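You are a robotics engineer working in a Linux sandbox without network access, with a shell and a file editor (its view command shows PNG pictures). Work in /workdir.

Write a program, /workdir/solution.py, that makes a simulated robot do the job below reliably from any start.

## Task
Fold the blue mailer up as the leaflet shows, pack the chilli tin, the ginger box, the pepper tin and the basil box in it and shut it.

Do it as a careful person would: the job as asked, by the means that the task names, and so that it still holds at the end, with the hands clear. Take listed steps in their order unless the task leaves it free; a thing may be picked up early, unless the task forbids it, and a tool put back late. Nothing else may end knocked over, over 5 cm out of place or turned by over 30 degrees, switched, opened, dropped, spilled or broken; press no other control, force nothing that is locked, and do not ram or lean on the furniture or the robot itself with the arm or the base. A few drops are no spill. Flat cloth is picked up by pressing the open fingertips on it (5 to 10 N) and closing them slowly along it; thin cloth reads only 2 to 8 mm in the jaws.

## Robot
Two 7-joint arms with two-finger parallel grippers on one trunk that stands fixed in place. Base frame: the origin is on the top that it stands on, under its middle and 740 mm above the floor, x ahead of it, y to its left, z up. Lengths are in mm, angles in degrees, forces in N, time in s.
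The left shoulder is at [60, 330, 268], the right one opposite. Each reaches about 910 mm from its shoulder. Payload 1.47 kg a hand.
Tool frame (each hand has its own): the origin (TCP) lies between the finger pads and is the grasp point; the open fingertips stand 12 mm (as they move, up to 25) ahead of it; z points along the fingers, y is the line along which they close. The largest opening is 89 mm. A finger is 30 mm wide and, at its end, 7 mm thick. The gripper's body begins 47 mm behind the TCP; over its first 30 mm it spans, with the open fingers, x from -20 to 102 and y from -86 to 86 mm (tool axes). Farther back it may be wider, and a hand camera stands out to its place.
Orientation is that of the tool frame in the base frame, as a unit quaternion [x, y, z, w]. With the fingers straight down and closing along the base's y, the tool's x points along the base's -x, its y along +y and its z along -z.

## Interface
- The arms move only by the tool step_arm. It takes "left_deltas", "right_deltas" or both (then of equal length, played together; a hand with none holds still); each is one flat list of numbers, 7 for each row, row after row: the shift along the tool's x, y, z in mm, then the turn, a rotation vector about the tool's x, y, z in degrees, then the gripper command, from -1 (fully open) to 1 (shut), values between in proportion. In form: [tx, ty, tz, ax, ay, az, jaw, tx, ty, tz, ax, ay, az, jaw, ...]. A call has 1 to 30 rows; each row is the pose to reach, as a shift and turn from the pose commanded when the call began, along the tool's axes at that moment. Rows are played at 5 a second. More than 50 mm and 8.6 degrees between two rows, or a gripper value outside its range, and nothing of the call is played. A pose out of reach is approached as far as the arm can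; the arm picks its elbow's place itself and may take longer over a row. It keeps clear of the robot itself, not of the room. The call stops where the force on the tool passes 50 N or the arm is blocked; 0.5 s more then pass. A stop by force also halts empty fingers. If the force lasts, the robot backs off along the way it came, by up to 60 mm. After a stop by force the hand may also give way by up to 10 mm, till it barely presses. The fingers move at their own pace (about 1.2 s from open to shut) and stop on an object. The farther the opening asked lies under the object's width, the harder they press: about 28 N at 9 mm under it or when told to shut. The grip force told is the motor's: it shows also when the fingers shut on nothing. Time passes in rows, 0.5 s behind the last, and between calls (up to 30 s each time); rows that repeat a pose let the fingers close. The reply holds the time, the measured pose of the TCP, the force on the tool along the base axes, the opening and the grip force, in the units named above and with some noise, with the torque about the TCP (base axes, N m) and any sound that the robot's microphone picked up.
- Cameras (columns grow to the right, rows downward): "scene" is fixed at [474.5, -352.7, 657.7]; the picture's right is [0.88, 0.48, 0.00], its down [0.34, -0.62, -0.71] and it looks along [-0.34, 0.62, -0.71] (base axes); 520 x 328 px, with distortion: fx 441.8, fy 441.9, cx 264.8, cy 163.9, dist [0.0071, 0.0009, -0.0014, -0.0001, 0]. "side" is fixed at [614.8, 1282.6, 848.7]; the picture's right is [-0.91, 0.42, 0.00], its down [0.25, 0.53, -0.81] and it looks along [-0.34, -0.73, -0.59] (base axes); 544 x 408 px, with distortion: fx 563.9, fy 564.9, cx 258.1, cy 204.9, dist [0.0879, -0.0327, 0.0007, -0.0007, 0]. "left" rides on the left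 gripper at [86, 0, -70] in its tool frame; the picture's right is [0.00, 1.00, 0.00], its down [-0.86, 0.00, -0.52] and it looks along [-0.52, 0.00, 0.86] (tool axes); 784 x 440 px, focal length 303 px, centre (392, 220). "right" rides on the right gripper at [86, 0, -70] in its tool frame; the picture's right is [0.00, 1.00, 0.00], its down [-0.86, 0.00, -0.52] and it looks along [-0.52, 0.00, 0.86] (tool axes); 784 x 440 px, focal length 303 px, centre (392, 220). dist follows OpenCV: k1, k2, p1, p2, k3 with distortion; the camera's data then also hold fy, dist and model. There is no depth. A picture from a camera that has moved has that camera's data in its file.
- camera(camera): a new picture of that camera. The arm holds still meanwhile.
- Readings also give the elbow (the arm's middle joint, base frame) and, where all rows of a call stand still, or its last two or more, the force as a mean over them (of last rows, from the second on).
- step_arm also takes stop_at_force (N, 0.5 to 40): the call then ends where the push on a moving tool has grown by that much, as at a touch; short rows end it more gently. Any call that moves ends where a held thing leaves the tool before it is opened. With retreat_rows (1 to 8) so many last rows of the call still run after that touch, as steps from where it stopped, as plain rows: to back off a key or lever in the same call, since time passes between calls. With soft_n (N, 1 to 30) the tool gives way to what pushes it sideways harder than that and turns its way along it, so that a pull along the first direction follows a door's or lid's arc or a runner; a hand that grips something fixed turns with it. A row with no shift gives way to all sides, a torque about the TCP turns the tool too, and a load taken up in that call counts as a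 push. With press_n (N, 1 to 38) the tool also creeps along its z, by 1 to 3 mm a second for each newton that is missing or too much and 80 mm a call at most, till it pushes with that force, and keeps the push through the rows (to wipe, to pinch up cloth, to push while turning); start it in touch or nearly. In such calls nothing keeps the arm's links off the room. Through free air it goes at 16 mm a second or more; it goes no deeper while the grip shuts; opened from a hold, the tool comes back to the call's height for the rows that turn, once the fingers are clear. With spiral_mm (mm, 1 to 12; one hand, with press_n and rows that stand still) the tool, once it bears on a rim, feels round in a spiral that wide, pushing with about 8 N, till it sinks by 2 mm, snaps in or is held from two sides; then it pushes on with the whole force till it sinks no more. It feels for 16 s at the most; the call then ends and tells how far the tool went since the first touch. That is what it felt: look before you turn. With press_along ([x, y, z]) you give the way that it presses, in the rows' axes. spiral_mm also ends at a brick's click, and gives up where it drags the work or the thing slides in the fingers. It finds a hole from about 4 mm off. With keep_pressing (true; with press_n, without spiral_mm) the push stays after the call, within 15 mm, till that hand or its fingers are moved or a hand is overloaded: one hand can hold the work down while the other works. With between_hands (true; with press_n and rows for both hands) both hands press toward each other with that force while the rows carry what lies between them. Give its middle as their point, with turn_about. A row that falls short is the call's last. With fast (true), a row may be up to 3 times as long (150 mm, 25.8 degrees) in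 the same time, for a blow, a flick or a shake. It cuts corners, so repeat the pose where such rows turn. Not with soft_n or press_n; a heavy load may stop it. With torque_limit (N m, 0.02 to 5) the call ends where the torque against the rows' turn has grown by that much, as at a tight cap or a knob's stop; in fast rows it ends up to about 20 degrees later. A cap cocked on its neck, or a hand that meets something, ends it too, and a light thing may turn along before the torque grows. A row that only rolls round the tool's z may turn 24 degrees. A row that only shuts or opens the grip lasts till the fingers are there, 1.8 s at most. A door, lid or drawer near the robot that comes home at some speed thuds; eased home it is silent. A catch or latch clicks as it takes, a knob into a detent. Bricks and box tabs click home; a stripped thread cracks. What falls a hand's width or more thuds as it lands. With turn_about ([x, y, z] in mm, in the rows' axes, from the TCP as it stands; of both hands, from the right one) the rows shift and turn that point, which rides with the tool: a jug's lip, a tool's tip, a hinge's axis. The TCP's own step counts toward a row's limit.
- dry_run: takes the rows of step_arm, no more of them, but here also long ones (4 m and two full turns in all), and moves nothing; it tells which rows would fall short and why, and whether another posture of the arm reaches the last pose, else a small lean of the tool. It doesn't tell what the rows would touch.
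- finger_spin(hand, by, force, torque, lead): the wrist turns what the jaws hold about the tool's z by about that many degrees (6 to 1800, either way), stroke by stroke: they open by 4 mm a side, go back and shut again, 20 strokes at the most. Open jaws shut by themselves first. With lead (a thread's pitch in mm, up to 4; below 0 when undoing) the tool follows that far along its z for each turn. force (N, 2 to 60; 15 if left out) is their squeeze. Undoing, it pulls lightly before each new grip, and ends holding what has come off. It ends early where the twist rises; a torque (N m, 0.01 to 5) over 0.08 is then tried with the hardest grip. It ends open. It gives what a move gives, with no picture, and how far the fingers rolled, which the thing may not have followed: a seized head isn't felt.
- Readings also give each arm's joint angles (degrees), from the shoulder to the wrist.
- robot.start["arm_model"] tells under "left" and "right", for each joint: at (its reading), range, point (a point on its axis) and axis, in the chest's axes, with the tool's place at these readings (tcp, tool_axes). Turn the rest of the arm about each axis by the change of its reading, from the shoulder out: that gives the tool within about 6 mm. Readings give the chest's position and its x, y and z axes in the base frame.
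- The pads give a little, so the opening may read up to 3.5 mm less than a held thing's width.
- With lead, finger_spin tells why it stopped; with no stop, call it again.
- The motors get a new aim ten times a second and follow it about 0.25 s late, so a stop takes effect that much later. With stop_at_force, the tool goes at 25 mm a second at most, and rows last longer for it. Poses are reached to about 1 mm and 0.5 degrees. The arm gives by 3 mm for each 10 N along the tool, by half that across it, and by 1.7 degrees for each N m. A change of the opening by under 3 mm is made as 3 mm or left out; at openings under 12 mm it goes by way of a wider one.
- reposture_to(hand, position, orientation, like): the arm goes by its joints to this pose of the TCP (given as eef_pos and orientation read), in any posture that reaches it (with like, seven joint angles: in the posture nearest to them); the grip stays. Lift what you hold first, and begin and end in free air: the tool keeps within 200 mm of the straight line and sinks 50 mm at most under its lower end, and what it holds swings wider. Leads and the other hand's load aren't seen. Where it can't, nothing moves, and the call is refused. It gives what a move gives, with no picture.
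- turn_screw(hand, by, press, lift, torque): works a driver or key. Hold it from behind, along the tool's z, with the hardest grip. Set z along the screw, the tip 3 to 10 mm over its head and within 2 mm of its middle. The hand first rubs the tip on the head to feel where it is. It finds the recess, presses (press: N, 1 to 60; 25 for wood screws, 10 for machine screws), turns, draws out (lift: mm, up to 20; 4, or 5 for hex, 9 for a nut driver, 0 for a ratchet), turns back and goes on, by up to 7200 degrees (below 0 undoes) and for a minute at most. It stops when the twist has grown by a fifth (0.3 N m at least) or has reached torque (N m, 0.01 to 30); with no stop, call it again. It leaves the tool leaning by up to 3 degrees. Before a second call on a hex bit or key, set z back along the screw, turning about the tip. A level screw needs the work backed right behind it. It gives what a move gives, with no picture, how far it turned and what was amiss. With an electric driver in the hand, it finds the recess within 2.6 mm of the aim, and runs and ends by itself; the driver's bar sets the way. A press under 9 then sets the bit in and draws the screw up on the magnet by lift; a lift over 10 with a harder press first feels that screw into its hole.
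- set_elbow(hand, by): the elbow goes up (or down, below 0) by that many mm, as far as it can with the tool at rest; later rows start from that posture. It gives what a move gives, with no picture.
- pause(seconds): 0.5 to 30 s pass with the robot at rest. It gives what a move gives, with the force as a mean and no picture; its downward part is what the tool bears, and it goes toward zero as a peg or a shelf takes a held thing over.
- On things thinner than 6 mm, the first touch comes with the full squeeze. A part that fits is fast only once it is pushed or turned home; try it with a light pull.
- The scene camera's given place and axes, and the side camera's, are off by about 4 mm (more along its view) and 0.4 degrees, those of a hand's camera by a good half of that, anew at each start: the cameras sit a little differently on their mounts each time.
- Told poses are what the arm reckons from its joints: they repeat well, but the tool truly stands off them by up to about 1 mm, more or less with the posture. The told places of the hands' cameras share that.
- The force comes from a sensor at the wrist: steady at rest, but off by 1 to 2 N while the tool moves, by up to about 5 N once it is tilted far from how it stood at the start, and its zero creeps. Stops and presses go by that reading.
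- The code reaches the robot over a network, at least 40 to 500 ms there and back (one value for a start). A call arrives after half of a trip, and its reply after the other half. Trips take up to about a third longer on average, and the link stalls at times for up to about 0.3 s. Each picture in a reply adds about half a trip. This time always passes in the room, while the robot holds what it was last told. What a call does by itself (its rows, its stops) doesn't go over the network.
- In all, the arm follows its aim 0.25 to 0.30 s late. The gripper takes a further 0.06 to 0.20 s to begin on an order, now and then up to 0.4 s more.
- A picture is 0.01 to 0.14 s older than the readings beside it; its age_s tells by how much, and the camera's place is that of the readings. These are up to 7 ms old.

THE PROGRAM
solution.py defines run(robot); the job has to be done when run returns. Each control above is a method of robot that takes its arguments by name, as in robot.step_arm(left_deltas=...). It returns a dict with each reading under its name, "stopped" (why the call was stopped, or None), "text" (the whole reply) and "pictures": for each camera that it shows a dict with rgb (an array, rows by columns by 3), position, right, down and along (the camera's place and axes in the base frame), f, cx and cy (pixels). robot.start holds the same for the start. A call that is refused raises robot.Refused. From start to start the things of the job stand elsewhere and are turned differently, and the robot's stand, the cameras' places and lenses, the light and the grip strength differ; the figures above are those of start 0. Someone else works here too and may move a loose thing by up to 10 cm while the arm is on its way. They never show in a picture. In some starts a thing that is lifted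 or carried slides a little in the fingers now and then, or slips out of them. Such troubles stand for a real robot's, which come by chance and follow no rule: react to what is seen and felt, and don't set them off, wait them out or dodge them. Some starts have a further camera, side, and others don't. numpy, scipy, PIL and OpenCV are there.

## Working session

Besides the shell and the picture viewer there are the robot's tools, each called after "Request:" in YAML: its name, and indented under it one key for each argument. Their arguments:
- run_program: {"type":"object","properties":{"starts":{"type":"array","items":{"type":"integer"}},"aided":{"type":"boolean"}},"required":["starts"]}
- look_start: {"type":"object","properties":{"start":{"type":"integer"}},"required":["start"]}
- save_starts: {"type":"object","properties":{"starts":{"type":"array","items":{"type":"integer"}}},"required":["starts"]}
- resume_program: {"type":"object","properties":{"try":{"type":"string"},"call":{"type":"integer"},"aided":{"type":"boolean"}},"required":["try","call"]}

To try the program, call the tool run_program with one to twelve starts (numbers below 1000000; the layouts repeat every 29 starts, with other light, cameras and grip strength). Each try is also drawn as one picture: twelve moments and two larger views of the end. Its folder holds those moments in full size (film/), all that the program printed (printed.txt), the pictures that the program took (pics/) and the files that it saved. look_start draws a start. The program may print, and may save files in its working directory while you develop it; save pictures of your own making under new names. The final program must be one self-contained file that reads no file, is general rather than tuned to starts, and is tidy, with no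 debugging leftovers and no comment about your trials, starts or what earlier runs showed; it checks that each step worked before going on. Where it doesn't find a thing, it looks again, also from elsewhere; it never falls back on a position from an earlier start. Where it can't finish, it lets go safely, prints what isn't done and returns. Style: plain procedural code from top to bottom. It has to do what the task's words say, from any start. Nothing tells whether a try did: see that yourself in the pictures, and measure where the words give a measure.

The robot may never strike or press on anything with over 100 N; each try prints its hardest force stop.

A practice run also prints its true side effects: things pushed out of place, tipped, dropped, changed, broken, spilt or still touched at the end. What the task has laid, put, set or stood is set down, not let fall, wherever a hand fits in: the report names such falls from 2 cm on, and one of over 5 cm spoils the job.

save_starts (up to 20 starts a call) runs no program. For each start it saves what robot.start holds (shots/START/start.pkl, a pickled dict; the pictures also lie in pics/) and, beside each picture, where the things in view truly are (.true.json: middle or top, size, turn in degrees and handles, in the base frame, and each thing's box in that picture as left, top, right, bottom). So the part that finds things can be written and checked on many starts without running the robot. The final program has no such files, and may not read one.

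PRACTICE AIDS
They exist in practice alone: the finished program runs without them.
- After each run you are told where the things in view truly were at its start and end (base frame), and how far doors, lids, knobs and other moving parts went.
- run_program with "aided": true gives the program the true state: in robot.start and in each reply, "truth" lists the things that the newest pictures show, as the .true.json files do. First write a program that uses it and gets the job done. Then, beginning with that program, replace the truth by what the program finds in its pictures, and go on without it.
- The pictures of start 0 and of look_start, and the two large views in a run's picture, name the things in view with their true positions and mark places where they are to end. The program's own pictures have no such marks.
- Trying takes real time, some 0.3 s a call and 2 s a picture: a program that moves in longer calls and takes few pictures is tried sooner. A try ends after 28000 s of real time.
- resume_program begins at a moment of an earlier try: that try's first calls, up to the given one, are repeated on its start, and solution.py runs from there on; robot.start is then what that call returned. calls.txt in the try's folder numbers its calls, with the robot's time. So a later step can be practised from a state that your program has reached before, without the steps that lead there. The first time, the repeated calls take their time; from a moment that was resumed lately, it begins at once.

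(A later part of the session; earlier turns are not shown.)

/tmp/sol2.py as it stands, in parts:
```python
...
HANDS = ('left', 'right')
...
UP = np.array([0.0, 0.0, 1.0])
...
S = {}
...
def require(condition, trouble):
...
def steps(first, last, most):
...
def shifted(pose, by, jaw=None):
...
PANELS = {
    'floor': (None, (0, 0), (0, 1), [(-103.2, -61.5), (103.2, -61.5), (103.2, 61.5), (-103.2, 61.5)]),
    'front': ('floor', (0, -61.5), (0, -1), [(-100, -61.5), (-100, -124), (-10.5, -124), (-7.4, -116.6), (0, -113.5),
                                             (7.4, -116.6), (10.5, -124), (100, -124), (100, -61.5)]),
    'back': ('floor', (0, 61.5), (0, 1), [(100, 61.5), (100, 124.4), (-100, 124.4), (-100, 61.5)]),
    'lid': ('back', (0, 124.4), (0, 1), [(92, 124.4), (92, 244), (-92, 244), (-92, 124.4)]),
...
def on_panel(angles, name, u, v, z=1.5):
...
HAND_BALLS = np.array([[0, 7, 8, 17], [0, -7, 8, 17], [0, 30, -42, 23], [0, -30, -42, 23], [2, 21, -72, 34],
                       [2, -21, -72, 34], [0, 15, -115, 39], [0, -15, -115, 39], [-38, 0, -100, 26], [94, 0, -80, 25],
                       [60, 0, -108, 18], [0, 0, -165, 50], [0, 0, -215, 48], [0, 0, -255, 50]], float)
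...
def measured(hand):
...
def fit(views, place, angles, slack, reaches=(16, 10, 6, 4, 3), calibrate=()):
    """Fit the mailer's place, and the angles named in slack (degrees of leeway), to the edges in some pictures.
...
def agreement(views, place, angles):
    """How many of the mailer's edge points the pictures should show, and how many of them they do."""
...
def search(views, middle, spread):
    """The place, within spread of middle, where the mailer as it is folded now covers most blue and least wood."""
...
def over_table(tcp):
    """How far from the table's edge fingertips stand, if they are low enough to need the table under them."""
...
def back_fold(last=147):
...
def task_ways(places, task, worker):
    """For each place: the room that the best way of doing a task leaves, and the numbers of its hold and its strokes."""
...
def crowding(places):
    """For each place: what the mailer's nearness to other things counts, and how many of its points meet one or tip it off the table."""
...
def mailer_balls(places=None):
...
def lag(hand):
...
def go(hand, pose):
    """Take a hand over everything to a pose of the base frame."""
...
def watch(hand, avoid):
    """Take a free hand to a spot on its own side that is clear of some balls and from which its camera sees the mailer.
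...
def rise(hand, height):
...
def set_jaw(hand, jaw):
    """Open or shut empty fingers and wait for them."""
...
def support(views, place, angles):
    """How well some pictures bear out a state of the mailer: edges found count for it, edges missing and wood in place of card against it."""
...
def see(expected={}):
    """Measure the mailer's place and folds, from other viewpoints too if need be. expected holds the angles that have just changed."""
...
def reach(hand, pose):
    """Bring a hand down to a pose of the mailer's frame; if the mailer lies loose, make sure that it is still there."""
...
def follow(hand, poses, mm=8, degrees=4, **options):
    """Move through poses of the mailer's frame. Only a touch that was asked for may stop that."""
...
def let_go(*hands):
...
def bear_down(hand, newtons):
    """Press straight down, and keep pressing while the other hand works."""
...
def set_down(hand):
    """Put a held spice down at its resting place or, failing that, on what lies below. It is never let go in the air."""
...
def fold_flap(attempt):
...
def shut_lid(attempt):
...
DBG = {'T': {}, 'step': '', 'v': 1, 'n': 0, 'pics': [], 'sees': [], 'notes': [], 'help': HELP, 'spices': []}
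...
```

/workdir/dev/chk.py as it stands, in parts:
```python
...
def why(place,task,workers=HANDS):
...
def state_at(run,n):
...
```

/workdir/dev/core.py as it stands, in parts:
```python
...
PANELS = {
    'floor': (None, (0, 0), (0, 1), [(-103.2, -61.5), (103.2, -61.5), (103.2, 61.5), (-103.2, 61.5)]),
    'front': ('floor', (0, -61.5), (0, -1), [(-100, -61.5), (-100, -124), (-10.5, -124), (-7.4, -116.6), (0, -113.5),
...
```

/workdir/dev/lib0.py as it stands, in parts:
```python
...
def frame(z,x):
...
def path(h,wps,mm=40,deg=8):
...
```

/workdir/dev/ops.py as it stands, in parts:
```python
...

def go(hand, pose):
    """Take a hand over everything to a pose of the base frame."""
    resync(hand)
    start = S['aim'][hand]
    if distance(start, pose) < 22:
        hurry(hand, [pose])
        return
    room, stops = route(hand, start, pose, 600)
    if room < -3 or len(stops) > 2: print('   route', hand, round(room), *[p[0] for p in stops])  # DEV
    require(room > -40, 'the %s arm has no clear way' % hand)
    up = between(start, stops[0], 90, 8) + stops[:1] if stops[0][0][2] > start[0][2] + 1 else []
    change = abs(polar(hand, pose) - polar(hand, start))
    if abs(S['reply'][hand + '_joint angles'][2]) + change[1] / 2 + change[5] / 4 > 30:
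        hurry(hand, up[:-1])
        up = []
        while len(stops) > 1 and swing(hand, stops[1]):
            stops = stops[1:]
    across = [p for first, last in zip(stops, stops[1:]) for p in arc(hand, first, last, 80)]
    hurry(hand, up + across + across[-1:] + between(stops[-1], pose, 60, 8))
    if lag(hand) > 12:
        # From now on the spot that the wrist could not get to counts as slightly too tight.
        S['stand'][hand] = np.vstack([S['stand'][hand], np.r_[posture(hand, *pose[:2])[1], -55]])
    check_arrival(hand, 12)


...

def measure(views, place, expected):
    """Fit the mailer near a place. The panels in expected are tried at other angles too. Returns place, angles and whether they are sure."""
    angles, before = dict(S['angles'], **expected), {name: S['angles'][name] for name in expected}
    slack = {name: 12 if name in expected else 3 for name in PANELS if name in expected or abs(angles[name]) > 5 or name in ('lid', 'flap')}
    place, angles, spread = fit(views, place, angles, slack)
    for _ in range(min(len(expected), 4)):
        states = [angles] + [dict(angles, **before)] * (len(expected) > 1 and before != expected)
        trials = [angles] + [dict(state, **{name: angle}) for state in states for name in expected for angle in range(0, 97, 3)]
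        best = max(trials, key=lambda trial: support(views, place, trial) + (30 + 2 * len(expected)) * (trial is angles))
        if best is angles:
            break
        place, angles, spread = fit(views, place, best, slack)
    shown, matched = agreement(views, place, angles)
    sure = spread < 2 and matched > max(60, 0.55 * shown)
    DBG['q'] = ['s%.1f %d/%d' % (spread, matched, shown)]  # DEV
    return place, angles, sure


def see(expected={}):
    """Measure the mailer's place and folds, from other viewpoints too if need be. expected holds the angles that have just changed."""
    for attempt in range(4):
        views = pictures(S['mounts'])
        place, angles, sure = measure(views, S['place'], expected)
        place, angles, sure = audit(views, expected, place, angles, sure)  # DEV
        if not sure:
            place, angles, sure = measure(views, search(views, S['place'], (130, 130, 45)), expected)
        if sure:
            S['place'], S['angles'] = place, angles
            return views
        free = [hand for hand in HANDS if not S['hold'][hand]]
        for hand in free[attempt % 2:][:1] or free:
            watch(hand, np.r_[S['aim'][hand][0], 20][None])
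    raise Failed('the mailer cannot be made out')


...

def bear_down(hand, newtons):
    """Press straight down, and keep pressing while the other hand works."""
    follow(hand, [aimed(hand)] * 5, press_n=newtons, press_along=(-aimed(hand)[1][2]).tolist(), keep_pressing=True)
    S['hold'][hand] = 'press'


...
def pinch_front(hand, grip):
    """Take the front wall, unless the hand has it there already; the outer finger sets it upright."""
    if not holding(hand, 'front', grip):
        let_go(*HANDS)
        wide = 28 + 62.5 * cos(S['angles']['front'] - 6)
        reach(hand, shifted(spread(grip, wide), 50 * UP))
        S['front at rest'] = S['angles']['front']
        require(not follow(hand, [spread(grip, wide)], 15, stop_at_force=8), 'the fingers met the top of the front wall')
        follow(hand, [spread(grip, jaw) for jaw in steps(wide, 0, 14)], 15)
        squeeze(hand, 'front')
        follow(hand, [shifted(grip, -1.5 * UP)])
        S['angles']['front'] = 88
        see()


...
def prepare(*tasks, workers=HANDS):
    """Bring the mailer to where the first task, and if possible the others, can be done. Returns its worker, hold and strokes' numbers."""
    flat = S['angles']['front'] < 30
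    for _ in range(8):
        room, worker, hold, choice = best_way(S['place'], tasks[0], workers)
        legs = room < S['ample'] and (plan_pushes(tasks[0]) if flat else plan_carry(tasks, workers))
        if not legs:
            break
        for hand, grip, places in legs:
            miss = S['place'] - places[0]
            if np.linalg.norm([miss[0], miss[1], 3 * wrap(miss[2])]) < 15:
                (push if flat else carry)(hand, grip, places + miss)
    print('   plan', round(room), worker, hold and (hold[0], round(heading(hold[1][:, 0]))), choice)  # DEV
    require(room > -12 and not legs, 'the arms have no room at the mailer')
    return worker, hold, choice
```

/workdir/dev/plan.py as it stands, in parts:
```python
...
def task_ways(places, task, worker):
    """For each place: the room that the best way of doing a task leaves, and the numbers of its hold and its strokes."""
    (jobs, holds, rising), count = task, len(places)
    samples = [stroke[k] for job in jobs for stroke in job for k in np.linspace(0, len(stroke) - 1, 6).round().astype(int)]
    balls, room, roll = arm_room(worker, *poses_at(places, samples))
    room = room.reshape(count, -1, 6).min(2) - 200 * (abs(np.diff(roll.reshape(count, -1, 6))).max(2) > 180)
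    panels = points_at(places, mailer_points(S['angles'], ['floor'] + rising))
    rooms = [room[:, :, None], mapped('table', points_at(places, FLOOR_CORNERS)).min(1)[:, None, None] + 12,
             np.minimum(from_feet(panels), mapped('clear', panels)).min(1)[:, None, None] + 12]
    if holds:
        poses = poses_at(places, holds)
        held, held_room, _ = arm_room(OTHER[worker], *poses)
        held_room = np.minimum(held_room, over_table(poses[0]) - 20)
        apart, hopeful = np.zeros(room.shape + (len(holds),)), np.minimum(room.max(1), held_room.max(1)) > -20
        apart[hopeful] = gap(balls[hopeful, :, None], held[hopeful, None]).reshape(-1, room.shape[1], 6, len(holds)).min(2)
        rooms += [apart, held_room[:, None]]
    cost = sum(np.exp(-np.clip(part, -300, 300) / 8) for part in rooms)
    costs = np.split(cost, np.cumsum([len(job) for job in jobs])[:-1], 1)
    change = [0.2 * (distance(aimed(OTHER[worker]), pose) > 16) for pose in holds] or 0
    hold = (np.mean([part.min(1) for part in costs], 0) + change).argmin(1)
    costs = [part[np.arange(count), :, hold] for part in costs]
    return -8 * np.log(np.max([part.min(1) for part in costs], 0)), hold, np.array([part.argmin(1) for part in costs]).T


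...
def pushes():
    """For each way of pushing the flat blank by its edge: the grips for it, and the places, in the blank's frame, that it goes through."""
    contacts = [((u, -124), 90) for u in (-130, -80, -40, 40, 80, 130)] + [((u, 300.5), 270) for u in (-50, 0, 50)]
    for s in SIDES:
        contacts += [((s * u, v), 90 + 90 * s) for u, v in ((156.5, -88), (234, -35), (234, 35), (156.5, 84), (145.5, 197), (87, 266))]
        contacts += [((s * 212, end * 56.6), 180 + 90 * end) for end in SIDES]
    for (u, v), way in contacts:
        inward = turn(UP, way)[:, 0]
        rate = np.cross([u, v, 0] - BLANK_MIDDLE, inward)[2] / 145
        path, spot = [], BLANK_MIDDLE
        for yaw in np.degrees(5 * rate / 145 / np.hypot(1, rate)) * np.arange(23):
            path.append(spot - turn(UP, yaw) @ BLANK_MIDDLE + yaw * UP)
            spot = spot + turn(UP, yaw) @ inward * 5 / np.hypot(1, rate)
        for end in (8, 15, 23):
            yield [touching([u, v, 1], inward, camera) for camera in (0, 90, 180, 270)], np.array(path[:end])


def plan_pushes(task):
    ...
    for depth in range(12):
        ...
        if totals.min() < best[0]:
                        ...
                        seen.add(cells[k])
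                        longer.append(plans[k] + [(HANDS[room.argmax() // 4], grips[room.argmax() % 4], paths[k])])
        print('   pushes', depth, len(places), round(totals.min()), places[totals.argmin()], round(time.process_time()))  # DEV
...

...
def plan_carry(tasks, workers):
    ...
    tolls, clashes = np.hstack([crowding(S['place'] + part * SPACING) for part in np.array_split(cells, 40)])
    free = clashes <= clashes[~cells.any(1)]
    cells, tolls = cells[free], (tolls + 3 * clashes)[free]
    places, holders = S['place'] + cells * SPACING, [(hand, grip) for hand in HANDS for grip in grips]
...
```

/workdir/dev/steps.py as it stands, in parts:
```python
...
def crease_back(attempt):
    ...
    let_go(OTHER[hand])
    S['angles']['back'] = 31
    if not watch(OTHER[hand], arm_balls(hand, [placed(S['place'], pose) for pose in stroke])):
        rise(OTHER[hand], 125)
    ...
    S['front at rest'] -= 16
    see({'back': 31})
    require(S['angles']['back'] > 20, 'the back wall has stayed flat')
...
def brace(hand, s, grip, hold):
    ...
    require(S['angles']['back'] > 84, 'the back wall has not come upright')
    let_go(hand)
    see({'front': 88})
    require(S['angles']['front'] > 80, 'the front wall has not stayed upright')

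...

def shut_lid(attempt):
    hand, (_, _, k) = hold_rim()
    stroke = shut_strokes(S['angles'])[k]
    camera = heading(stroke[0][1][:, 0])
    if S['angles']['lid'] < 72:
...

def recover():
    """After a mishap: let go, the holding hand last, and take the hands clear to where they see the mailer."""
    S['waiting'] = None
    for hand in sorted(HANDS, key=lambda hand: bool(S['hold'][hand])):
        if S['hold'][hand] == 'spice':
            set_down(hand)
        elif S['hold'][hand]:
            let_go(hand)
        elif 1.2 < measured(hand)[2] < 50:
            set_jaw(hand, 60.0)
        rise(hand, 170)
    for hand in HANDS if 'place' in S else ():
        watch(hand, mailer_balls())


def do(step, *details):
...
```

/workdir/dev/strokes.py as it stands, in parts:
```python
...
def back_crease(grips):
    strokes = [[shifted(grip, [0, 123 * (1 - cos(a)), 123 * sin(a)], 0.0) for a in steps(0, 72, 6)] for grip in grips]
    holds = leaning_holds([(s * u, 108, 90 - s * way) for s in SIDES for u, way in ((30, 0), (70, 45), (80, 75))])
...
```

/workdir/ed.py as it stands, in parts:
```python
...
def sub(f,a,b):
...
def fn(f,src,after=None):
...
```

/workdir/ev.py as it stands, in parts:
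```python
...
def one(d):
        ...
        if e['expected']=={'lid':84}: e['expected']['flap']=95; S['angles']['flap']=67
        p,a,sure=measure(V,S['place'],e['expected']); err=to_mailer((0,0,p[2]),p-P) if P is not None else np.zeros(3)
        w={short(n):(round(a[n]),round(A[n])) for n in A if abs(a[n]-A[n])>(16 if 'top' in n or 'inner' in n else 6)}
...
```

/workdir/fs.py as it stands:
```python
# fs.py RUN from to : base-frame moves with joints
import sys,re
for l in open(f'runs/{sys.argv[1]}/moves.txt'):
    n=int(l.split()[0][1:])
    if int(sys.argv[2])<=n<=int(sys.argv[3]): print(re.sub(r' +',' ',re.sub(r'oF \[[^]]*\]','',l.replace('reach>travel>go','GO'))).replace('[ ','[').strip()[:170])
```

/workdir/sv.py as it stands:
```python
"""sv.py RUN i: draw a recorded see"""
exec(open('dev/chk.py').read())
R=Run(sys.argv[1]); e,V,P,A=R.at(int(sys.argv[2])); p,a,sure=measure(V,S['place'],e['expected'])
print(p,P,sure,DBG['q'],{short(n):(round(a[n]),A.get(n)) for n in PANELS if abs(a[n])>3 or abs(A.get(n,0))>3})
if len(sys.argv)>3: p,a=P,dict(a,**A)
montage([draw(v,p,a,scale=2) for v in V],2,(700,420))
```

View /tmp/m.png

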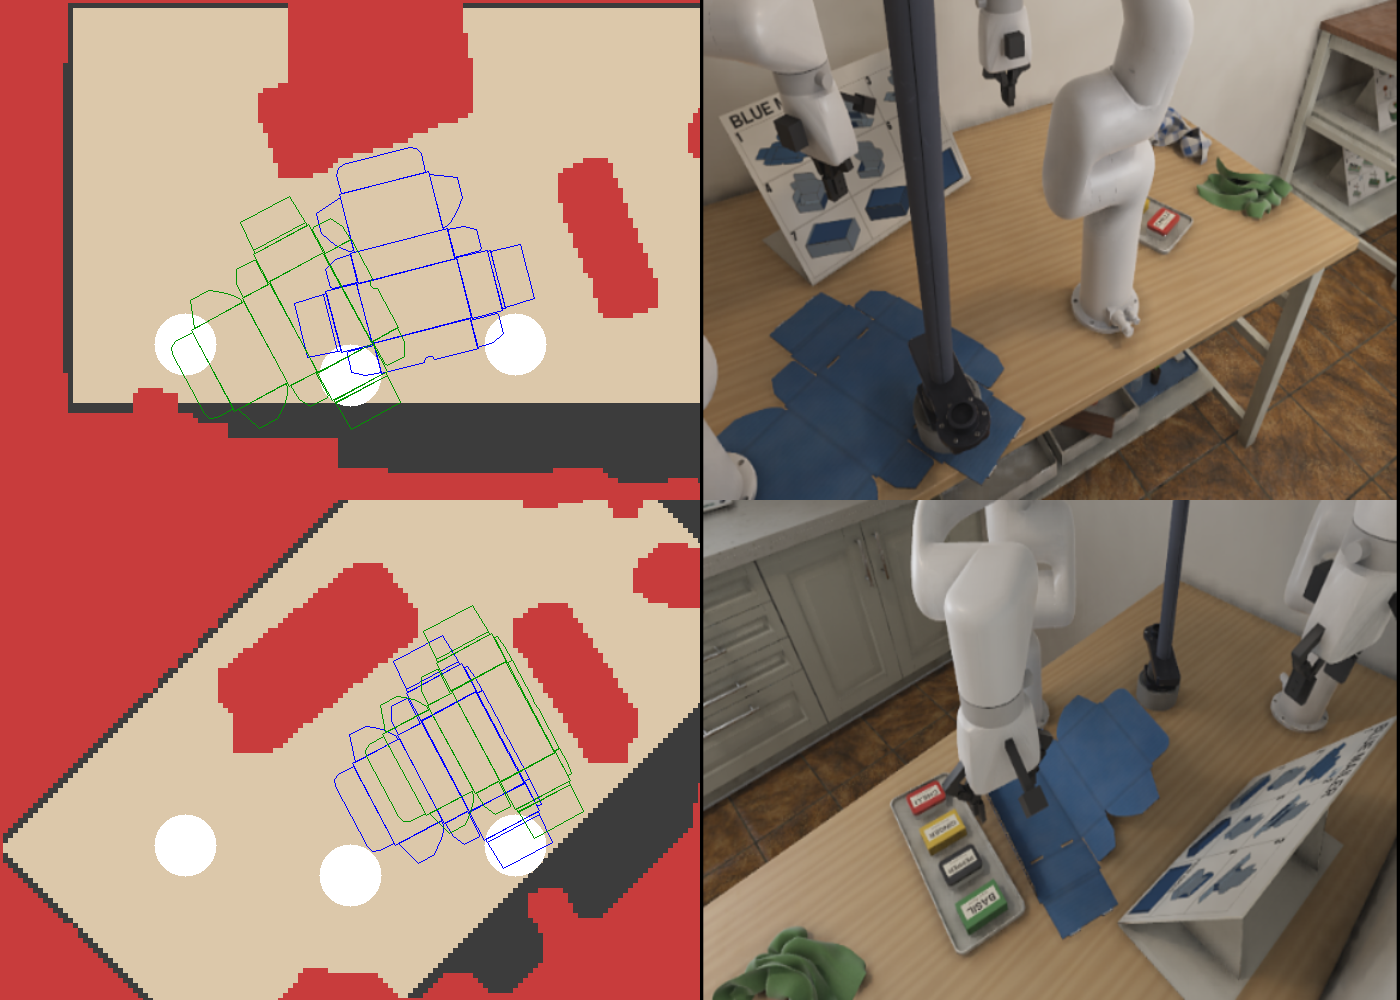

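```bash
cd /workdir && grep "^## \|^==" runs/069_start28/log.txt | cut -c1-90 | head -32; grep "prepare>push tip" runs/069_start28/moves.txt | awk 'NR%2==1' | sed -E 's/oF [^]]*\]//; s/ +/ /g' | cut -c1-150; cat dev/room.py
```

```text
== 0 t=0 cpu=0 survey 
## 33 see0 t=50 [ 147.8 -128.6  -75.5] [-1.2  0.4 -0.5]    
== 33 t=50 cpu=20 raise_front 
## 38 see1 t=83 [ 148.9 -129.5  -75.4] [-0.1 -0.5 -0.4] s0.6 592/615    
## 47 see2 t=98 [119.2 -81.3 -49.4] [ 0.2  0.7 -0.4] s0.5 698/718    
== 64 t=145 cpu=34 raise_front 1
## 68 see3 t=145 [119.3 -81.9 -49.3] [ 0.3  0.1 -0.3] s0.7 636/656    front=1 back=0 lid=-
## 77 see4 t=177 [119.4 -81.4 -49.4] [ 0.4  0.6 -0.4] s0.9 503/533    
## 86 see5 t=190 [  97.9 -108.1  -45.4] [-0.1  0.9 -0.4] s0.7 619/651    
## 99 see6 t=213 [  97.8 -108.3  -45.4] [-0.2  0.7 -0.4] s0.7 486/507    
## 108 see7 t=227 [  87.6 -101.6  -35.4] [-0.4  0.4 -0.4] s0.7 559/577    
## 114 see8 t=235 [  87.7 -101.1  -35.4] [-0.3  0.9 -0.4] s0.5 483/497    
## 124 see9 t=257 [138.9 -41.3  -3.2] [-0.1  0.7 -0.2] s0.6 559/582    
## 139 see10 t=289 [138.8 -41.4  -3.2] [-0.2  0.6 -0.2] s0.7 538/563    
## 148 see11 t=304 [127.1 -43.3   6.7] [-0.9  0.7 -0.3] s0.7 611/627    
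## 161 see12 t=327 [127.4 -43.4   6.5] [-0.6  0.6 -0.5] s0.9 364/372    
## 171 see13 t=348 [130.4  33.3  30. ] [-0.6  0.3 -0. ] s0.7 421/437    
## 185 see14 t=376 [130.2  33.9  30. ] [-0.8  0.9 -0. ] s0.6 422/441    
## 194 see15 t=394 [123.2 -10.7  12.1] [0.2 1.3 0.1] s0.6 487/503    
## 207 see16 t=419 [122.7 -10.9  12.1] [-0.3  1.1  0.1] s0.6 384/395    
## 216 see17 t=436 [128.7  32.6  30.1] [-0.3  0.6  0.1] s0.7 445/473    
## 229 see18 t=459 [129.1  32.5  30.3] [0.1 0.5 0.3] s0.6 420/443    
## 238 see19 t=475 [120.2 -13.9  10.6] [ 0.2  1.1 -0.4] s0.6 489/505    
## 253 see20 t=501 [119.8 -14.1  10.6] [-0.2  0.9 -0.4] s0.8 385/415    
## 262 see21 t=513 [116.2  18.3  13.8] [ 0.2  0.3 -0.2] s0.8 473/490    
## 268 see22 t=522 [116.   18.5  13.8] [ 0.   0.5 -0.2] s0.8 350/361    
## 277 see23 t=539 [123.2  59.8  28.1] [-0.8  0.8  0.1] s0.7 472/498    
== 279 t=546 cpu=78 raise_front 2
## 283 see24 t=546 [124.3  58.9  28.3] [ 0.3 -0.1  0.3] s0.8 528/557    front=1/-0 back=1/
== 285 t=563 cpu=89 raise_front 3
## 289 see25 t=563 [124.3  58.9  28.3] [ 0.3 -0.1  0.3] s0.8 529/555    front=1/-0 back=1/
== 291 t=580 cpu=101 raise_front 4
 #41 t=95 r prepare>push tip [ 0.4 238.4 -0.5] F [ 0.3 -0.3 0. ] op 0.0 g22 [ 25 12 12 141 -6 26 -88]
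 #80 t=187 r prepare>push tip [-67.3 270.2 0.1] F [ 0.1 -0.2 0. ] op 0.0 g22 [ 62 27 2 116 -1 36 -68]
 #102 t=223 l prepare>push tip [ 33.9 279.7 -0.5] F [ 0.3 0. -0.2] op 0.0 g20 [ 46 6 0 149 0 23 -78]
 #117 t=249 l prepare>push tip [239.8 72.7 -0.7] F [-0.1 -0.2 -0.3] op 0.0 g20 [ 62 35 0 102 0 41 -129]
 #119 t=255 l prepare>push tip [212.2 -69.7 19.5] F [-0.2 0. -0.3] op 0.0 g20 [ 60 28 -4 111 3 40 -125]
 #143 t=301 r prepare>push tip [107.7 266.2 19.8] F [-0.1 -0.3 0.2] op 0.0 g21 [72 35 4 99 -3 45 70]
 #165 t=345 l prepare>push tip [191.2 35.1 2. ] F [-0.5 -3.1 6.4] op 0.0 g22 [ 58 10 -6 142 3 26 -95]
 #188 t=390 r prepare>push tip [185.3 -54.7 2.5] F [-0.3 3.1 6.3] op 0.0 g22 [ 61 21 -4 125 3 32 -132]
 #210 t=433 l prepare>push tip [242. 66.9 2.1] F [-0.5 -2.2 5.9] op 0.0 g22 [ 41 4 -2 151 0 23 -107]
 #232 t=472 r prepare>push tip [185.4 -56.1 2.4] F [0.3 2.6 5.4] op 0.0 g22 [ 57 21 0 126 0 32 -129]
 #256 t=510 l prepare>push tip [ 54.7 -95.2 0.4] F [-0.4 -0.5 1.2] op 0.0 g20 [ 74 16 -1 134 1 28 86]
 #271 t=536 l prepare>push tip [182.8 -31. 2.1] F [-1.8 -1.8 6.6] op 0.0 g22 [ 53 7 -2 147 1 24 -97]


# ---------------------------------------------------------------- the table and what stands on it

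CELL, CORNER = 10.0, np.array([-400.0, -1000.0, 0.0])
CELLS = np.dstack(np.mgrid[0:140, 0:200, 0:1][..., 0]) * CELL + CORNER
LEVELS = np.arange(0, 400, CELL)


def smoothness(view):
    """How far a picture looks like smooth wood (1) or rough floor (-1)."""
    light = np.log(view['rgb'].sum(-1))
    grain = np.sqrt(cv2.blur((cv2.GaussianBlur(light, (0, 0), 1) - cv2.GaussianBlur(light, (0, 0), 3)) ** 2, (9, 9)).clip(0))
    return np.clip((0.021 - grain) / 0.006, -1, 1)


def set_casts(views):
    """Take each camera's colour cast from the table round the mailer."""
    near = np.linalg.norm(CELLS - to_world(S['place'], [0, 90, 0]), axis=-1) < 450
    for name in S['casts']:
        tones = np.hstack([sample(cv2.blur(view['tone'], (5, 5)), project(view, CELLS))[
            near & (sample(smoothness(view), project(view, CELLS)) > 0) & ~behind_robot(view, CELLS)] for view in views if view['name'] == name])
        if np.sum(tones < WARM) > 200:
            S['casts'][name] = np.clip(np.percentile(tones[tones < WARM], 25) - WOOD, -0.2, 0.2)


def table_sides(wood):
    """How far each cell lies inside each side of the rectangle that holds most wood and least floor."""
    best = -np.inf, None
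    for yaw in range(90):
        along = (CELLS @ turn(UP, yaw))[..., :2] / CELL
        bins, low, high = np.round(along).astype(int) + 150, np.array([0, 0]), np.array([299, 299])
        for k in (0, 1, 0, 1):
            within = (bins[..., 1 - k] >= low[1 - k]) & (bins[..., 1 - k] <= high[1 - k])
            sums = np.cumsum(np.bincount(bins[..., k][within], wood[within] - 0.02, 300))
            high[k] = np.argmax(sums - np.minimum.accumulate(sums))
            low[k] = np.argmin(sums[:high[k] + 1])
        if sums[high[1]] - sums[low[1]] > best[0]:
            best = sums[high[1]] - sums[low[1]], CELL * np.dstack([along + 149.5 - low, high - 149.5 - along])
    return best[1]


def bare_parts(view):
    """Where a picture has the colour of table or floor."""
    rgb = cv2.blur(view['rgb'], (3, 3))
    tone, green = np.log(rgb[..., 2] / rgb[..., 0]), np.log(rgb[..., 1] / rgb[..., 0])
    bare = np.float32((tone - S['casts'][view['name']] < WOOD + 0.16) & (abs(green - 0.42 * tone) < 0.13))
    return cv2.morphologyEx(bare, cv2.MORPH_OPEN, np.ones((9, 9)))


def map_room(views):
    """Map the table top, and the distance to whatever hides table and floor in all the hands' pictures."""
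    free, wood = np.zeros(LEVELS.shape + CELLS.shape[:2], bool), np.zeros(CELLS.shape[:2])
    for view in views:
        bare = bare_parts(view)
        free |= [sample(bare, project(view, CELLS + z * UP)) > 0.5 for z in LEVELS]
        smooth = sample(cv2.erode(bare, np.ones((7, 7))) * smoothness(view), project(view, CELLS))
        wood += np.nan_to_num(smooth) * (500 / np.linalg.norm(CELLS - view['eye'], axis=-1)) ** 2
    flat = np.clip(np.round(to_mailer(S['place'], CELLS)).astype(int) + 320, 0, 639)
    blank = cv2.dilate(np.uint8(PANEL_AT[flat[..., 1], flat[..., 0]] >= 0), np.ones((3, 3))) > 0
    sides = table_sides(np.where(blank, 1, np.clip(wood, -1, 1)))
    S['table'] = sides.min(-1, keepdims=True)
    heights = CELL * np.cumprod(~free & ~blank, 0).sum(0)
    for foot in (S['shoulder']['left'], S['shoulder']['right'], POLE_BALLS[0]):
        heights[np.linalg.norm(CELLS[..., :2] - foot[:2], axis=-1) < 100] = 0
    heights = cv2.morphologyEx(cv2.morphologyEx(heights, cv2.MORPH_CLOSE, np.ones((5, 5))), cv2.MORPH_OPEN, np.ones((5, 5)))
    heights = np.where(heights > 100, cv2.dilate(heights, np.ones((13, 13))), heights)  # Thin tops hardly show.
    for side in np.moveaxis(sides, -1, 0):
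        beyond = heights[(abs(side + 100) < 50) & (np.sum(sides < 0, -1) == 1)]
        if np.sum(beyond == 0) < len(beyond) / 3:
            heights[(side < 0) & (heights > LEVELS[-2])] = 999  # Where no floor shows beyond the table, a wall stands.
    set_heights(heights)
    S['wood'] = wood  # DEV


def set_heights(heights):
    S['heights'], S['clear'] = heights, CELL * (distance_transform_edt(heights[..., None] <= np.arange(0, 600, CELL)) - 1)


def mapped(name, points):
    """At points of the base frame: the distance to the nearest thing ('clear') or to the table's edge ('table')."""
    cells = np.clip(np.round((points[..., :3] - CORNER) / CELL).astype(int), 0, np.array(S[name].shape) - 1)
    return S[name][cells[..., 0], cells[..., 1], cells[..., 2]]


def over_table(tcp):
    """How far from the table's edge fingertips stand, if they are low enough to need the table under them."""
    return mapped('table', tcp) + 30 * np.maximum(tcp[..., 2] - 33, 0)
```

```bash
cd /workdir; for r in "162 166" "186 189" "208 211" "269 272"; do python fs.py 069_start28 $r | cut -c1-150; done; grep -h "prepare>push tip" runs/06[79]_start*/moves.txt | awk -F'F \\[' '{split($2,a,"]"); n=split(a[1],b," "); if (b[3]>3) print}' | wc -l; grep -h "prepare>push tip" runs/06[79]_start*/moves.txt | wc -l; grep -c "prepare>push tip" runs/06[79]_start*/moves.txt | tr '\n' ' ' | sed 's/runs.//g; s/.moves.txt//g'
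```

```text
#162 t=331 l prepare>push>touch_table>GO tip [131.8 -137.3 22.1] F [-0.1 0. -0.2] op 0.0 g20 [67 27 -1 112 0 40 -107]
#163 t=334 l prepare>push>touch_table tip [129.7 -136.5 -0.6] F [-0. 0.5 0.7] op 0.0 g20 stopped in row 8 (left hand): force [67 30 0 112 0 37 -106]
#164 t=341 l prepare>push tip [179.8 -24.6 2.2] F [-1. -2.4 5.6] op 0.0 g22 [61 17 -4 132 3 29 -99]
#165 t=345 l prepare>push tip [191.2 35.1 2. ] F [-0.5 -3.1 6.4] op 0.0 g22 [58 10 -6 142 3 26 -95]
#166 t=347 l prepare>push tip [130.4 -137. 19.4] F [-0.1 0.2 -0.3] op 0.0 g20 [58 8 -7 141 2 29 -94]
#186 t=380 r prepare>push>touch_table>GO tip [212.2 70.2 21.1] F [0. -0.1 0.1] op 0.0 g22 [68 33 0 102 0 44 -142]
#187 t=383 r prepare>push>touch_table tip [211.4 70.4 -0.2] F [-0.4 0.2 0.6] op 0.0 g21 stopped in row 8 (right hand): force [67 35 0 102 0 41 -142]
#188 t=390 r prepare>push tip [185.3 -54.7 2.5] F [-0.3 3.1 6.3] op 0.0 g22 [61 21 -4 125 3 32 -132]
#189 t=392 r prepare>push tip [211.4 69.9 19.5] F [-0.3 -0.2 0. ] op 0.0 g22 [61 19 -3 124 2 35 -131]
#208 t=423 l prepare>push>touch_table>GO tip [211.8 -70. 21.2] F [-0.2 0.2 0. ] op 0.0 g21 [49 16 2 130 -1 33 -114]
#209 t=426 l prepare>push>touch_table tip [211.9 -70.1 -0.7] F [-0.1 0.5 0.7] op 0.0 g20 stopped in row 9 (left hand): force [49 19 2 130 -1 30 -114]
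#210 t=433 l prepare>push tip [242. 66.9 2.1] F [-0.5 -2.2 5.9] op 0.0 g22 [41 4 -2 151 0 23 -107]
#211 t=434 l prepare>push tip [212.6 -69.7 19.3] F [-0.2 0.5 -0.3] op 0.0 g20 [41 2 -2 150 0 27 -107]
#269 t=526 l prepare>push>touch_table>GO tip [130.3 -137.2 21.4] F [-0.3 0.5 -0.1] op 0.0 g20 [57 16 4 129 -2 34 -101]
#270 t=529 l prepare>push>touch_table tip [130. -137.3 -0.6] F [-0.2 0. 0.4] op 0.0 g20 stopped in row 8 (left hand): force [60 19 2 129 -1 30 -102]
#271 t=536 l prepare>push tip [182.8 -31. 2.1] F [-1.8 -1.8 6.6] op 0.0 g22 [53 7 -2 147 1 24 -97]
#272 t=537 l prepare>push tip [129.5 -137. 19.9] F [-0. 0.1 0.3] op 0.0 g21 [53 5 -1 146 0 28 -97]
32
134
067_start1:2 067_start10:2 067_start11:16 067_start15:8 067_start20:0 067_start24:0 067_start27:2 067_start28:24 067_start3:0 067_start4:0 067_start5:2 067_start6:2 069_start11:27 069_start12:2 069_start13:0 069_start14:3 069_start15:4 069_start16:2 069_start17:2 069_start18:2 069_start20:8 069_start27:2 069_start28:24 069_start9:0 
```

```bash
cd /workdir && cat > /tmp/a.py <<'E'
import glob,re,numpy as np
num=lambda s:np.array(s.split(),float)
for f in sorted(glob.glob('runs/06[79]_start*/moves.txt')):
    L=open(f).read().splitlines(); out=[]
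    for i,l in enumerate(L):
        if 'push>touch_table tip' in l:
            t=num(re.search(r'tip \[(.*?)\]',l).group(1)); j=i+1; F=0
            while 'prepare>push tip' in L[j]: F=max(F,num(re.search(r' F \[(.*?)\]',L[j]).group(1))[2]); j+=1
            out.append(f"({t[0]:.0f},{t[1]:.0f},{t[2]:.1f}){'*%d'%F if F>3 else ''}")
    if out: print(f[5:-10],*out)
E
python /tmp/a.py
```

```text
067_start1 (40,-137,-0.6)*5
067_start10 (80,-145,-0.9)
067_start11 (100,266,-0.3) (159,197,-0.2) (212,-78,-0.3) (212,-70,-0.3)*5 (130,-145,-0.4) (-0,321,-0.4) (212,69,-0.5)*9
067_start15 (170,84,-0.9) (-247,-35,-0.7)*10 (-169,-88,-0.8) (-80,-137,-1.0)*6
067_start27 (-178,-88,-0.5)
067_start28 (166,197,-0.4) (167,197,-0.4) (-50,322,-0.3) (212,-70,-0.7)*6 (130,-137,-0.8)*5 (212,69,-0.4)*7 (80,-137,-0.6)*5 (212,-78,-0.5) (-169,-88,-0.8) (-256,-35,-0.7)
067_start5 (-212,-70,-0.8)
067_start6 (130,-137,-0.4)*6
069_start11 (100,266,-0.3) (158,197,-0.3) (-255,34,-0.7) (-50,322,-1.1) (177,84,-0.4) (212,-70,-0.1)*6 (50,314,-1.2) (212,-70,-0.1)*6 (212,-70,-0.3)*6 (212,69,-0.3)*10 (211,-70,-0.1)*7 (212,-69,-0.3)*6
069_start12 (255,-35,-0.8)
069_start14 (255,-35,-0.9)
069_start15 (170,84,-0.9)*6 (-247,-35,-0.9)*8
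069_start16 (-247,35,-0.3)*5
069_start17 (178,84,-0.8)
069_start18 (255,35,-0.8)
069_start20 (158,197,-0.1) (212,-70,0.2)*6 (130,-137,0.2)*5 (212,-69,0.1)*6
069_start27 (-177,-88,-0.5)
069_start28 (166,197,-0.4) (-49,313,-0.3) (100,267,-0.7) (212,-70,-0.9) (108,266,-0.2) (130,-136,-0.6)*6 (211,70,-0.2)*6 (212,-70,-0.7)*5 (212,70,-0.3)*5 (40,-137,-0.7) (130,-137,-0.6)*6
```

```bash
cd /workdir && export OMP_NUM_THREADS=1 OPENBLAS_NUM_THREADS=1; awk '/^== [0-9]+ .*crease_back/{on=1} on' runs/069_start11/log.txt | grep -v "^##\|route" | cut -c1-120 | head -24; cat > /tmp/a.py <<'E'
exec(open('dev/chk.py').read())
D=state_at('069_start11',337); print(S['place'],S['ample'],{k:round(v) for k,v in S['angles'].items() if abs(v)>3})
P=np.array([[x,y,a] for x in range(120,420,15) for y in range(-360,200,15) for a in range(0,360,10)],float)
t,c=np.hstack([crowding(p) for p in np.array_split(P,20)]); print(crowding(S['place'][None]))
for lim in (0,3):
    Q=P[c<=lim]; r=np.hstack([np.max([task_ways(Q[k:k+64],back_fold(),w)[0] for w in HANDS],0) for k in range(0,len(Q),64)])
    print(lim,len(Q))
    for k in np.argsort(-r)[:40:4]: print(Q[k],why(Q[k],back_fold()))
print(why(S['place'],back_fold())); print(why([305,-307,28],back_fold()))
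E
python /tmp/a.py
```

```text
== 268 t=428 cpu=66 crease_back 
   way 2244 1717 224 46 14 [ 311.2 -314.1  396.8] 74
   way 2326 1760 179 0 1 [ 310.9 -315.4  397. ] 84
   plan 3 right (array([-30. ,  99.5,  31. ]), 90) [6]
== 308 t=505 cpu=85 raise_front 
   way 1968 649 76 18 5 [ 251.  -253.9  746.8] 86
   way 1365 26 101 0 1 [ 251.4 -253.1  746.8] 87
   plan 8 right (array([ 0., 44., 28.]), 0) [3]
== 337 t=550 cpu=89 raise_back 
   way 1999 981 235 217 31 [ 446.1 -245.8  898. ] 90
   way 1311 55 613 19 4 [ 206.2 -166.  1067.7] 91
   way 1334 60 586 0 1 [ 205.1 -166.4 1068.2] 92
   plan -21 left (array([214.,   0.,  28.]), 0) [3]
raise back: the arms have no room at the mailer
== 369 t=593 cpu=92 raise_back 1
   way 1235 51 599 65 9 [ 307.  -306.4 1108.6] 104
   way 1305 59 558 26 4 [ 306.9 -306.2 1108.7] 106
   way 1447 65 540 0 1 [ 307.  -306.1 1108.3] 107
   plan -16 right (array([214.,   0.,  28.]), 0) [4]
raise back: the arms have no room at the mailer
== 420 t=664 cpu=107 raise_back 2
   way 1351 306 539 0 1 [ 306.4 -306.6 1108.3] 118
   plan -15 right (array([214.,   0.,  28.]), 0) [4]
raise back: the arms have no room at the mailer
[ 246.1 -245.8  748. ] 12 {'front': 79, 'back': 28}
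(array([3.2]), array([1]))
0 623
[ 405. -210.  180.] 4 r hold [214.   0.] 0  | st 50 90 j2=8 map=-36 gap 31 [21, 14, 14]
[ 405. -240.  180.] 0 r hold [214.   0.] 0 stand=4 | st 0 90 map=-12 gap 54 [21, 15, 13]
[ 390. -225.  180.] -2 r hold [214.   0.] 0 stand=-0 | st 0 90 map=-16 gap 55 [21, 15, 13]
[ 405. -255.  180.] -6 r hold [214.   0.] 0 stand=-5 | st 0 90 map=-12 gap 53 [21, 15, 14]
[ 285. -270.  200.] -7 r hold [-214.    0.] 180 map=-1 | st -50 90 j2=0 map=-49 gap 5 [21, 11, 15]
[ 375. -210.  180.] -9 r hold [214.   0.] 0 stand=-7 | st 0 90 map=-25 gap 57 [21, 15, 13]
[ 345. -195.  170.] -9 r hold [214.   0.] 0 stand=10 | st -50 90 map=-25 gap 96 [21, 15, 13]
[ 270. -270.  200.] -10 r hold [-214.    0.] 180 map=6 | st -50 90 j2=-10 map=-58 gap 8 [21, 11, 15]
[ 120. -120.  250.] -11 r hold [-214.    0.] 180  | st -50 90 j2=-11 stand=-6 map=-31 gap 59 [15, 5, 13]
[ 315. -315.   30.] -11 r hold [214.   0.] 0 reach=15 map=-1 | st 50 90 j2=-4 map=-52 gap -6 [0, 13, 19]
3 2286
[ 390. -240.  170.] 5 r hold [214.   0.] 0 stand=12 | st 0 90 map=-25 gap 59 [21, 15, 13]
[ 405. -240.  170.] 2 r hold [214.   0.] 0  | st 0 90 map=-20 gap 58 [21, 15, 13]
[ 405. -360.  320.] 1 r hold [-214.    0.] 180  | st 50 90 map=9 gap 25 [0, 20, 13]
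[ 375. -195.  170.] -1 r hold [214.   0.] 0  | st 0 90 j2=4 map=-38 gap 65 [21, 15, 13]
[ 375. -180.  170.] -4 r hold [214.   0.] 0  | st 0 90 j2=4 map=-38 gap 67 [21, 15, 13]
[ 315. -165.  170.] -5 r hold [214.   0.] 0  | st -50 90 j2=-5 map=-45 gap 104 [21, 15, 13]
[ 405. -255.  180.] -6 r hold [214.   0.] 0 stand=-5 | st 0 90 map=-12 gap 53 [21, 15, 14]
[ 315. -330.  210.] -6 r hold [-214.    0.] 180 reach=3 map=-3 | st -50 90 j2=4 map=-40 gap 31 [20, 7, 14]
[ 405. -225.  170.] -7 r hold [214.   0.] 0  | st 0 90 map=-20 gap 59 [21, 15, 13]
[ 405. -360.  160.] -8 r hold [214.   0.] 0 stand=-5 | st -50 90 map=9 gap 62 [21, 20, 13]
-35 l hold [214.   0.] 0 map=-35 | st 50 -90 reach=2 gap -109 [20, 14, 16]
-16 r hold [214.   0.] 0 map=-1 | st 50 90 j2=-5 map=-52 gap -13 [0, 13, 17]
```

```bash
cd /workdir && export OMP_NUM_THREADS=1 OPENBLAS_NUM_THREADS=1; python - <<'E'
from ed import *
# tilt
sub('core',"'floor': (None, (0, 0), (0, 1), [","'floor': (None, (0, 61.5), (0, -1), [")
fn('ops','''
def measure(views, place, expected):
    """Fit the mailer near a place. The panels in expected are tried at other angles too. Returns place, angles and whether they are sure."""
    angles, before = dict(S['angles'], **expected), {name: S['angles'][name] for name in expected}
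    slack = {name: 12 if name in expected else 3 for name in PANELS if name in expected or abs(angles[name]) > 5 or name in ('lid', 'flap')}
    others = [{name: angle} for name in expected for angle in range(0, 97, 3) if angle < max(expected[name], before[name]) + 20 or len(expected) > 5]
    place, angles, spread = fit(views, place, angles, slack)
    for _ in range(min(len(expected), 4)):
        states = [angles] + [dict(angles, **before)] * (len(expected) > 1 and before != expected)
        trials = [angles] + [dict(state, **other) for state in states for other in others]
        best = max(trials, key=lambda trial: support(views, place, trial) + (30 + 2 * len(expected)) * (trial is angles))
        if best is angles:
            break
        place, angles, spread = fit(views, place, best, slack)
    shown, matched = agreement(views, place, angles)
    sure = spread < 2 and matched > max(60, 0.55 * shown)
    DBG['q'] = ['s%.1f %d/%d' % (spread, matched, shown)]  # DEV
    return place, angles, sure


def measure_at_rest(views, place, expected):
    """Measure the mailer on its floor and, where it may have tipped, on its half-raised back wall."""
    back, S['angles']['floor'] = S['angles']['back'], 0.0
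    tipsy = 12 < back < 45 and not any(S['hold'].values())
    return max([measure(views, place, state) for state in [expected] + [dict(expected, floor=back)] * int(tipsy)],
               key=lambda found: support(views, *found[:2]) - 100 * (found[1]['floor'] != 0))
''')
sub('ops',"place, angles, sure = measure(views, S['place'], expected)","place, angles, sure = measure_at_rest(views, S['place'], expected)")
sub('ops',"place, angles, sure = measure(views, search(","place, angles, sure = measure_at_rest(views, search(")
sub('ops','tipsy = 12','may_tip = 12'); sub('ops','int(tipsy)','int(may_tip)')
sub('ops','''        reach(hand, shifted(spread(grip, wide), 50 * UP))
        S['front at rest'] = S['angles']['front']
        require(not follow(hand, [spread(grip, wide)], 15, stop_at_force=8), 'the fingers met the top of the front wall')
''','''        rim, level_rim = (on_panel(dict(S['angles'], floor=floor), 'front', 0, -124) for floor in (S['angles']['floor'], 0))
        astride_rim = shifted(spread(grip, wide), rim - level_rim)
        reach(hand, shifted(astride_rim, 50 * UP))
        S['front at rest'] = S['angles']['front']
        require(not follow(hand, [astride_rim, spread(grip, wide)], 15, stop_at_force=8), 'the fingers met the top of the front wall')
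''')
sub('ops','''    bear_down(hand, newtons)
    require(force''','''    bear_down(hand, newtons)
    S['angles']['floor'] = 0.0
    require(force''')
sub('strokes',"for a in steps(0, 72, 6)] for grip in grips]","for a in steps(0, 75, 6.25)] for grip in grips]")
sub('steps',"S['angles']['back'] = 31\n","S['angles']['back'] = 32\n"); sub('steps',"see({'back': 31})","see({'back': 32})")
# flap
sub('steps','''    let_go(hand)
    see({'flap': 24})''','''    let_go(hand)
    follow(hand, [shifted(grip, 65 * UP, 42)], 45, 8)
    see({'flap': 24})''')
sub('steps','''def shut_lid(attempt):
    hand''','''def shut_lid(attempt):
    if S['angles']['flap'] < 55:
        fold_flap(attempt)
    hand''')
# no carrying under a lowered lid
sub('ops',"legs = room < S['ample'] and (plan","legs = room < S['ample'] and S['angles']['back'] + S['angles']['lid'] < 102 and (plan")
# recover
fn('steps','''
def recover():
    """After a mishap: let go, the holding hand last, and take the hands clear to where they see the mailer."""
    S['waiting'] = None
    for hand in sorted(HANDS, key=lambda hand: bool(S['hold'][hand])) * 2:
        if S['hold'][hand] == 'spice':
            set_down(hand)
        elif S['hold'][hand]:
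            let_go(hand)
        elif 1.2 < measured(hand)[2] < 50:
            set_jaw(hand, 60.0)
        rise(hand, 170)
        if 'place' in S:
            watch(hand, mailer_balls())
''')
# go: second try
sub('ops','''def go(hand, pose):
    """Take a hand over everything to a pose of the base frame."""''','''def go(hand, pose, again=True):
    """Take a hand over everything to a pose of the base frame."""''')
sub('ops','''    if lag(hand) > 12:
        # From now''','''    if lag(hand) > 12 and again and abs(S['reply'][hand + '_joint angles'][2]) < 15:
        go(hand, pose, False)
    elif lag(hand) > 12:
        # From now''')
# planner
sub('plan',"for camera in (0, 90, 180, 270)], np.array(path[:end])","for camera in (way, way + 180)], np.array(path[:end])")
sub('plan',"(HANDS[room.argmax() // 4], grips[room.argmax() % 4], paths[k])","(HANDS[room.argmax() // 2], grips[room.argmax() % 2], paths[k])")
sub('plan','''"""For each way of pushing the flat blank by its edge: the grips for it, and the places, in the blank's frame, that it goes through."""''','''"""For each way of pushing the flat blank by its edge: the grips for it, and the places, in the blank's frame, that it goes through.

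    The fingers push with their narrow side, since their rounded backs would ride up on the card.
    """''')
sub('plan',"    free = clashes <= clashes[~cells.any(1)]\n","    free = clashes <= np.maximum(clashes[~cells.any(1)], 2)\n")
sub('plan',"        held_room = np.minimum(held_room, over_table(poses[0]) - 20)\n","        held_room = np.minimum(held_room, over_table(poses[0]) - 20)\n        held[..., len(HAND_BALLS), 3] += 15  # The arms give each other's wrists a wide berth.\n")
E
sed -i 's/=measure(V/=measure_at_rest(V/' ev.py sv.py; time python ev.py 069_start13 069_start18 069_start17 2>&1 | cut -c1-200 | tail -40
```

```text
069_start13 13 raise_back [ 3.  -5.6  0.5]  ['s1.3 423/631'] {'back': (43, 28)} n=0
069_start13 14 raise_back [ 1.8 -6.8 -0.4]  ['s0.8 611/823'] {'lid': (-6, 0), 'back': (5, 28)} n=16
069_start13 15 raise_back [ 0.6 -5.  -0.5]  ['s0.9 476/672'] {'back': (5, 28)} n=0
069_start13 16 raise_back [ 6.  -2.1 -0.7]  ['s0.6 438/539'] {} n=1
069_start13 22 fold_ears [ 6.2  0.6 -0.3]  ['s0.7 512/619'] {'rbe': (3, 81)} n=1
069_start13 31 fold_ears [-3.5  0.7 -0.1]  ['s0.6 508/565'] {} n=1
069_start13 62 shut_lid [-0.7  2.5 -0.2]  ['s0.9 575/621'] {'flap': (91, 98)} n=2
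069_start17 37 roll_first_wall [-0.7  0.8 -0.7]  ['s0.7 382/426'] {'lbe': (77, 88)} n=1
069_start17 65 fold_flap [-0.1  0.   0.3]  ['s0.6 591/737'] {'flap': (76, 25)} n=2
069_start18 12 raise_front [-0.4 -4.9 -0.2]  ['s1.5 353/473'] {'front': (60, 75), 'back': (38, 22)} n=0
069_start18 13 raise_front [ 0.9 -4.8 -0. ]  ['s0.7 485/739'] {'back': (1, 22), 'front': (93, 75)} n=16
069_start18 14 raise_front [ 1.5 -5.1  0.1]  ['s0.8 445/570'] {'back': (1, 22), 'front': (94, 75)} n=0
069_start18 15 raise_front [ 0.6 -5.2 -0. ]  ['s1.5 338/598'] {'back': (1, 22), 'rfe': (1, -5)} n=1
069_start18 16 raise_back [-4.7 -9.6 -2.8] UNSURE ['s1.6 276/634'] {'front': (90, 84), 'lid': (17, -1), 'back': (1, 21)} n=0
069_start18 17 raise_back [ 0.4 -0.3 -0.2]  ['s0.9 384/658'] {'lid': (10, -1), 'back': (1, 21)} n=0
069_start18 18 raise_back [ 0.9 -3.7 -0.1]  ['s0.7 475/777'] {'rfe': (8, -4), 'front': (94, 84), 'back': (2, 21)} n=16
069_start18 19 raise_back [ 0.5  3.2 -0.5] UNSURE ['s0.9 304/701'] {'front': (106, 80), 'rfe': (8, -4), 'back': (2, 21)} n=0
069_start18 20 raise_back [ 0.6 -1.8 -0.5]  ['s0.9 400/567'] {'front': (87, 78), 'rfe': (3, -4), 'back': (2, 21)} n=0
069_start18 21 raise_back [ 0.2 -1.7 -0.1]  ['s0.9 380/541'] {'front': (85, 78), 'rfe': (3, -4), 'back': (2, 21)} n=0
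069_start18 22 raise_back [ 1.9 -4.1  0.1]  ['s1.0 333/593'] {'front': (90, 75), 'rfe': (3, -4), 'back': (2, 22)} n=0
069_start18 23 raise_back [ 2.7 -1.2 -0.9]  ['s1.4 498/578'] {'rfe': (3, -4)} n=1
069_start18 24 fold_ears [ 2.8 -0.9  0.4]  ['s1.0 449/523'] {'rfe': (3, -4)} n=0
069_start18 25 fold_ears [2.4 0.3 0.4]  ['s1.0 439/515'] {'rfe': (3, -4)} n=0
069_start18 26 fold_ears [ 2.8 -0.9  0. ]  ['s1.4 425/478'] {'rfe': (3, -4)} n=0
069_start18 27 fold_ears [-0.3 -0.2  0. ]  ['s0.9 462/542'] {'rfe': (3, -4)} n=0
069_start18 28 fold_ears [ 3.  -0.4  0. ]  ['s1.2 438/519'] {'rfe': (3, -4)} n=0
069_start18 29 fold_ears [ 6.6 -0.4  0.2]  ['s0.6 385/488'] {} n=1
069_start18 40 roll_first_wall [ 1.3  0.1 -0.3]  ['s0.6 366/420'] {'rbe': (80, 88)} n=1
069_start18 67 shut_lid [-0.7 -1.4 -0.1]  ['s0.8 603/633'] {'rt': (76, 94)} n=2
069_start18 68 shut_lid [-0.7 -1.3 -0.3]  ['s0.7 866/901'] {'rt': (75, 94)} n=1
210 [ 0.3  0.1 -0.1] [1.4 1.5 0.3]
real	2m7.651s
user	3m39.979s
sys	0m0.934s
```

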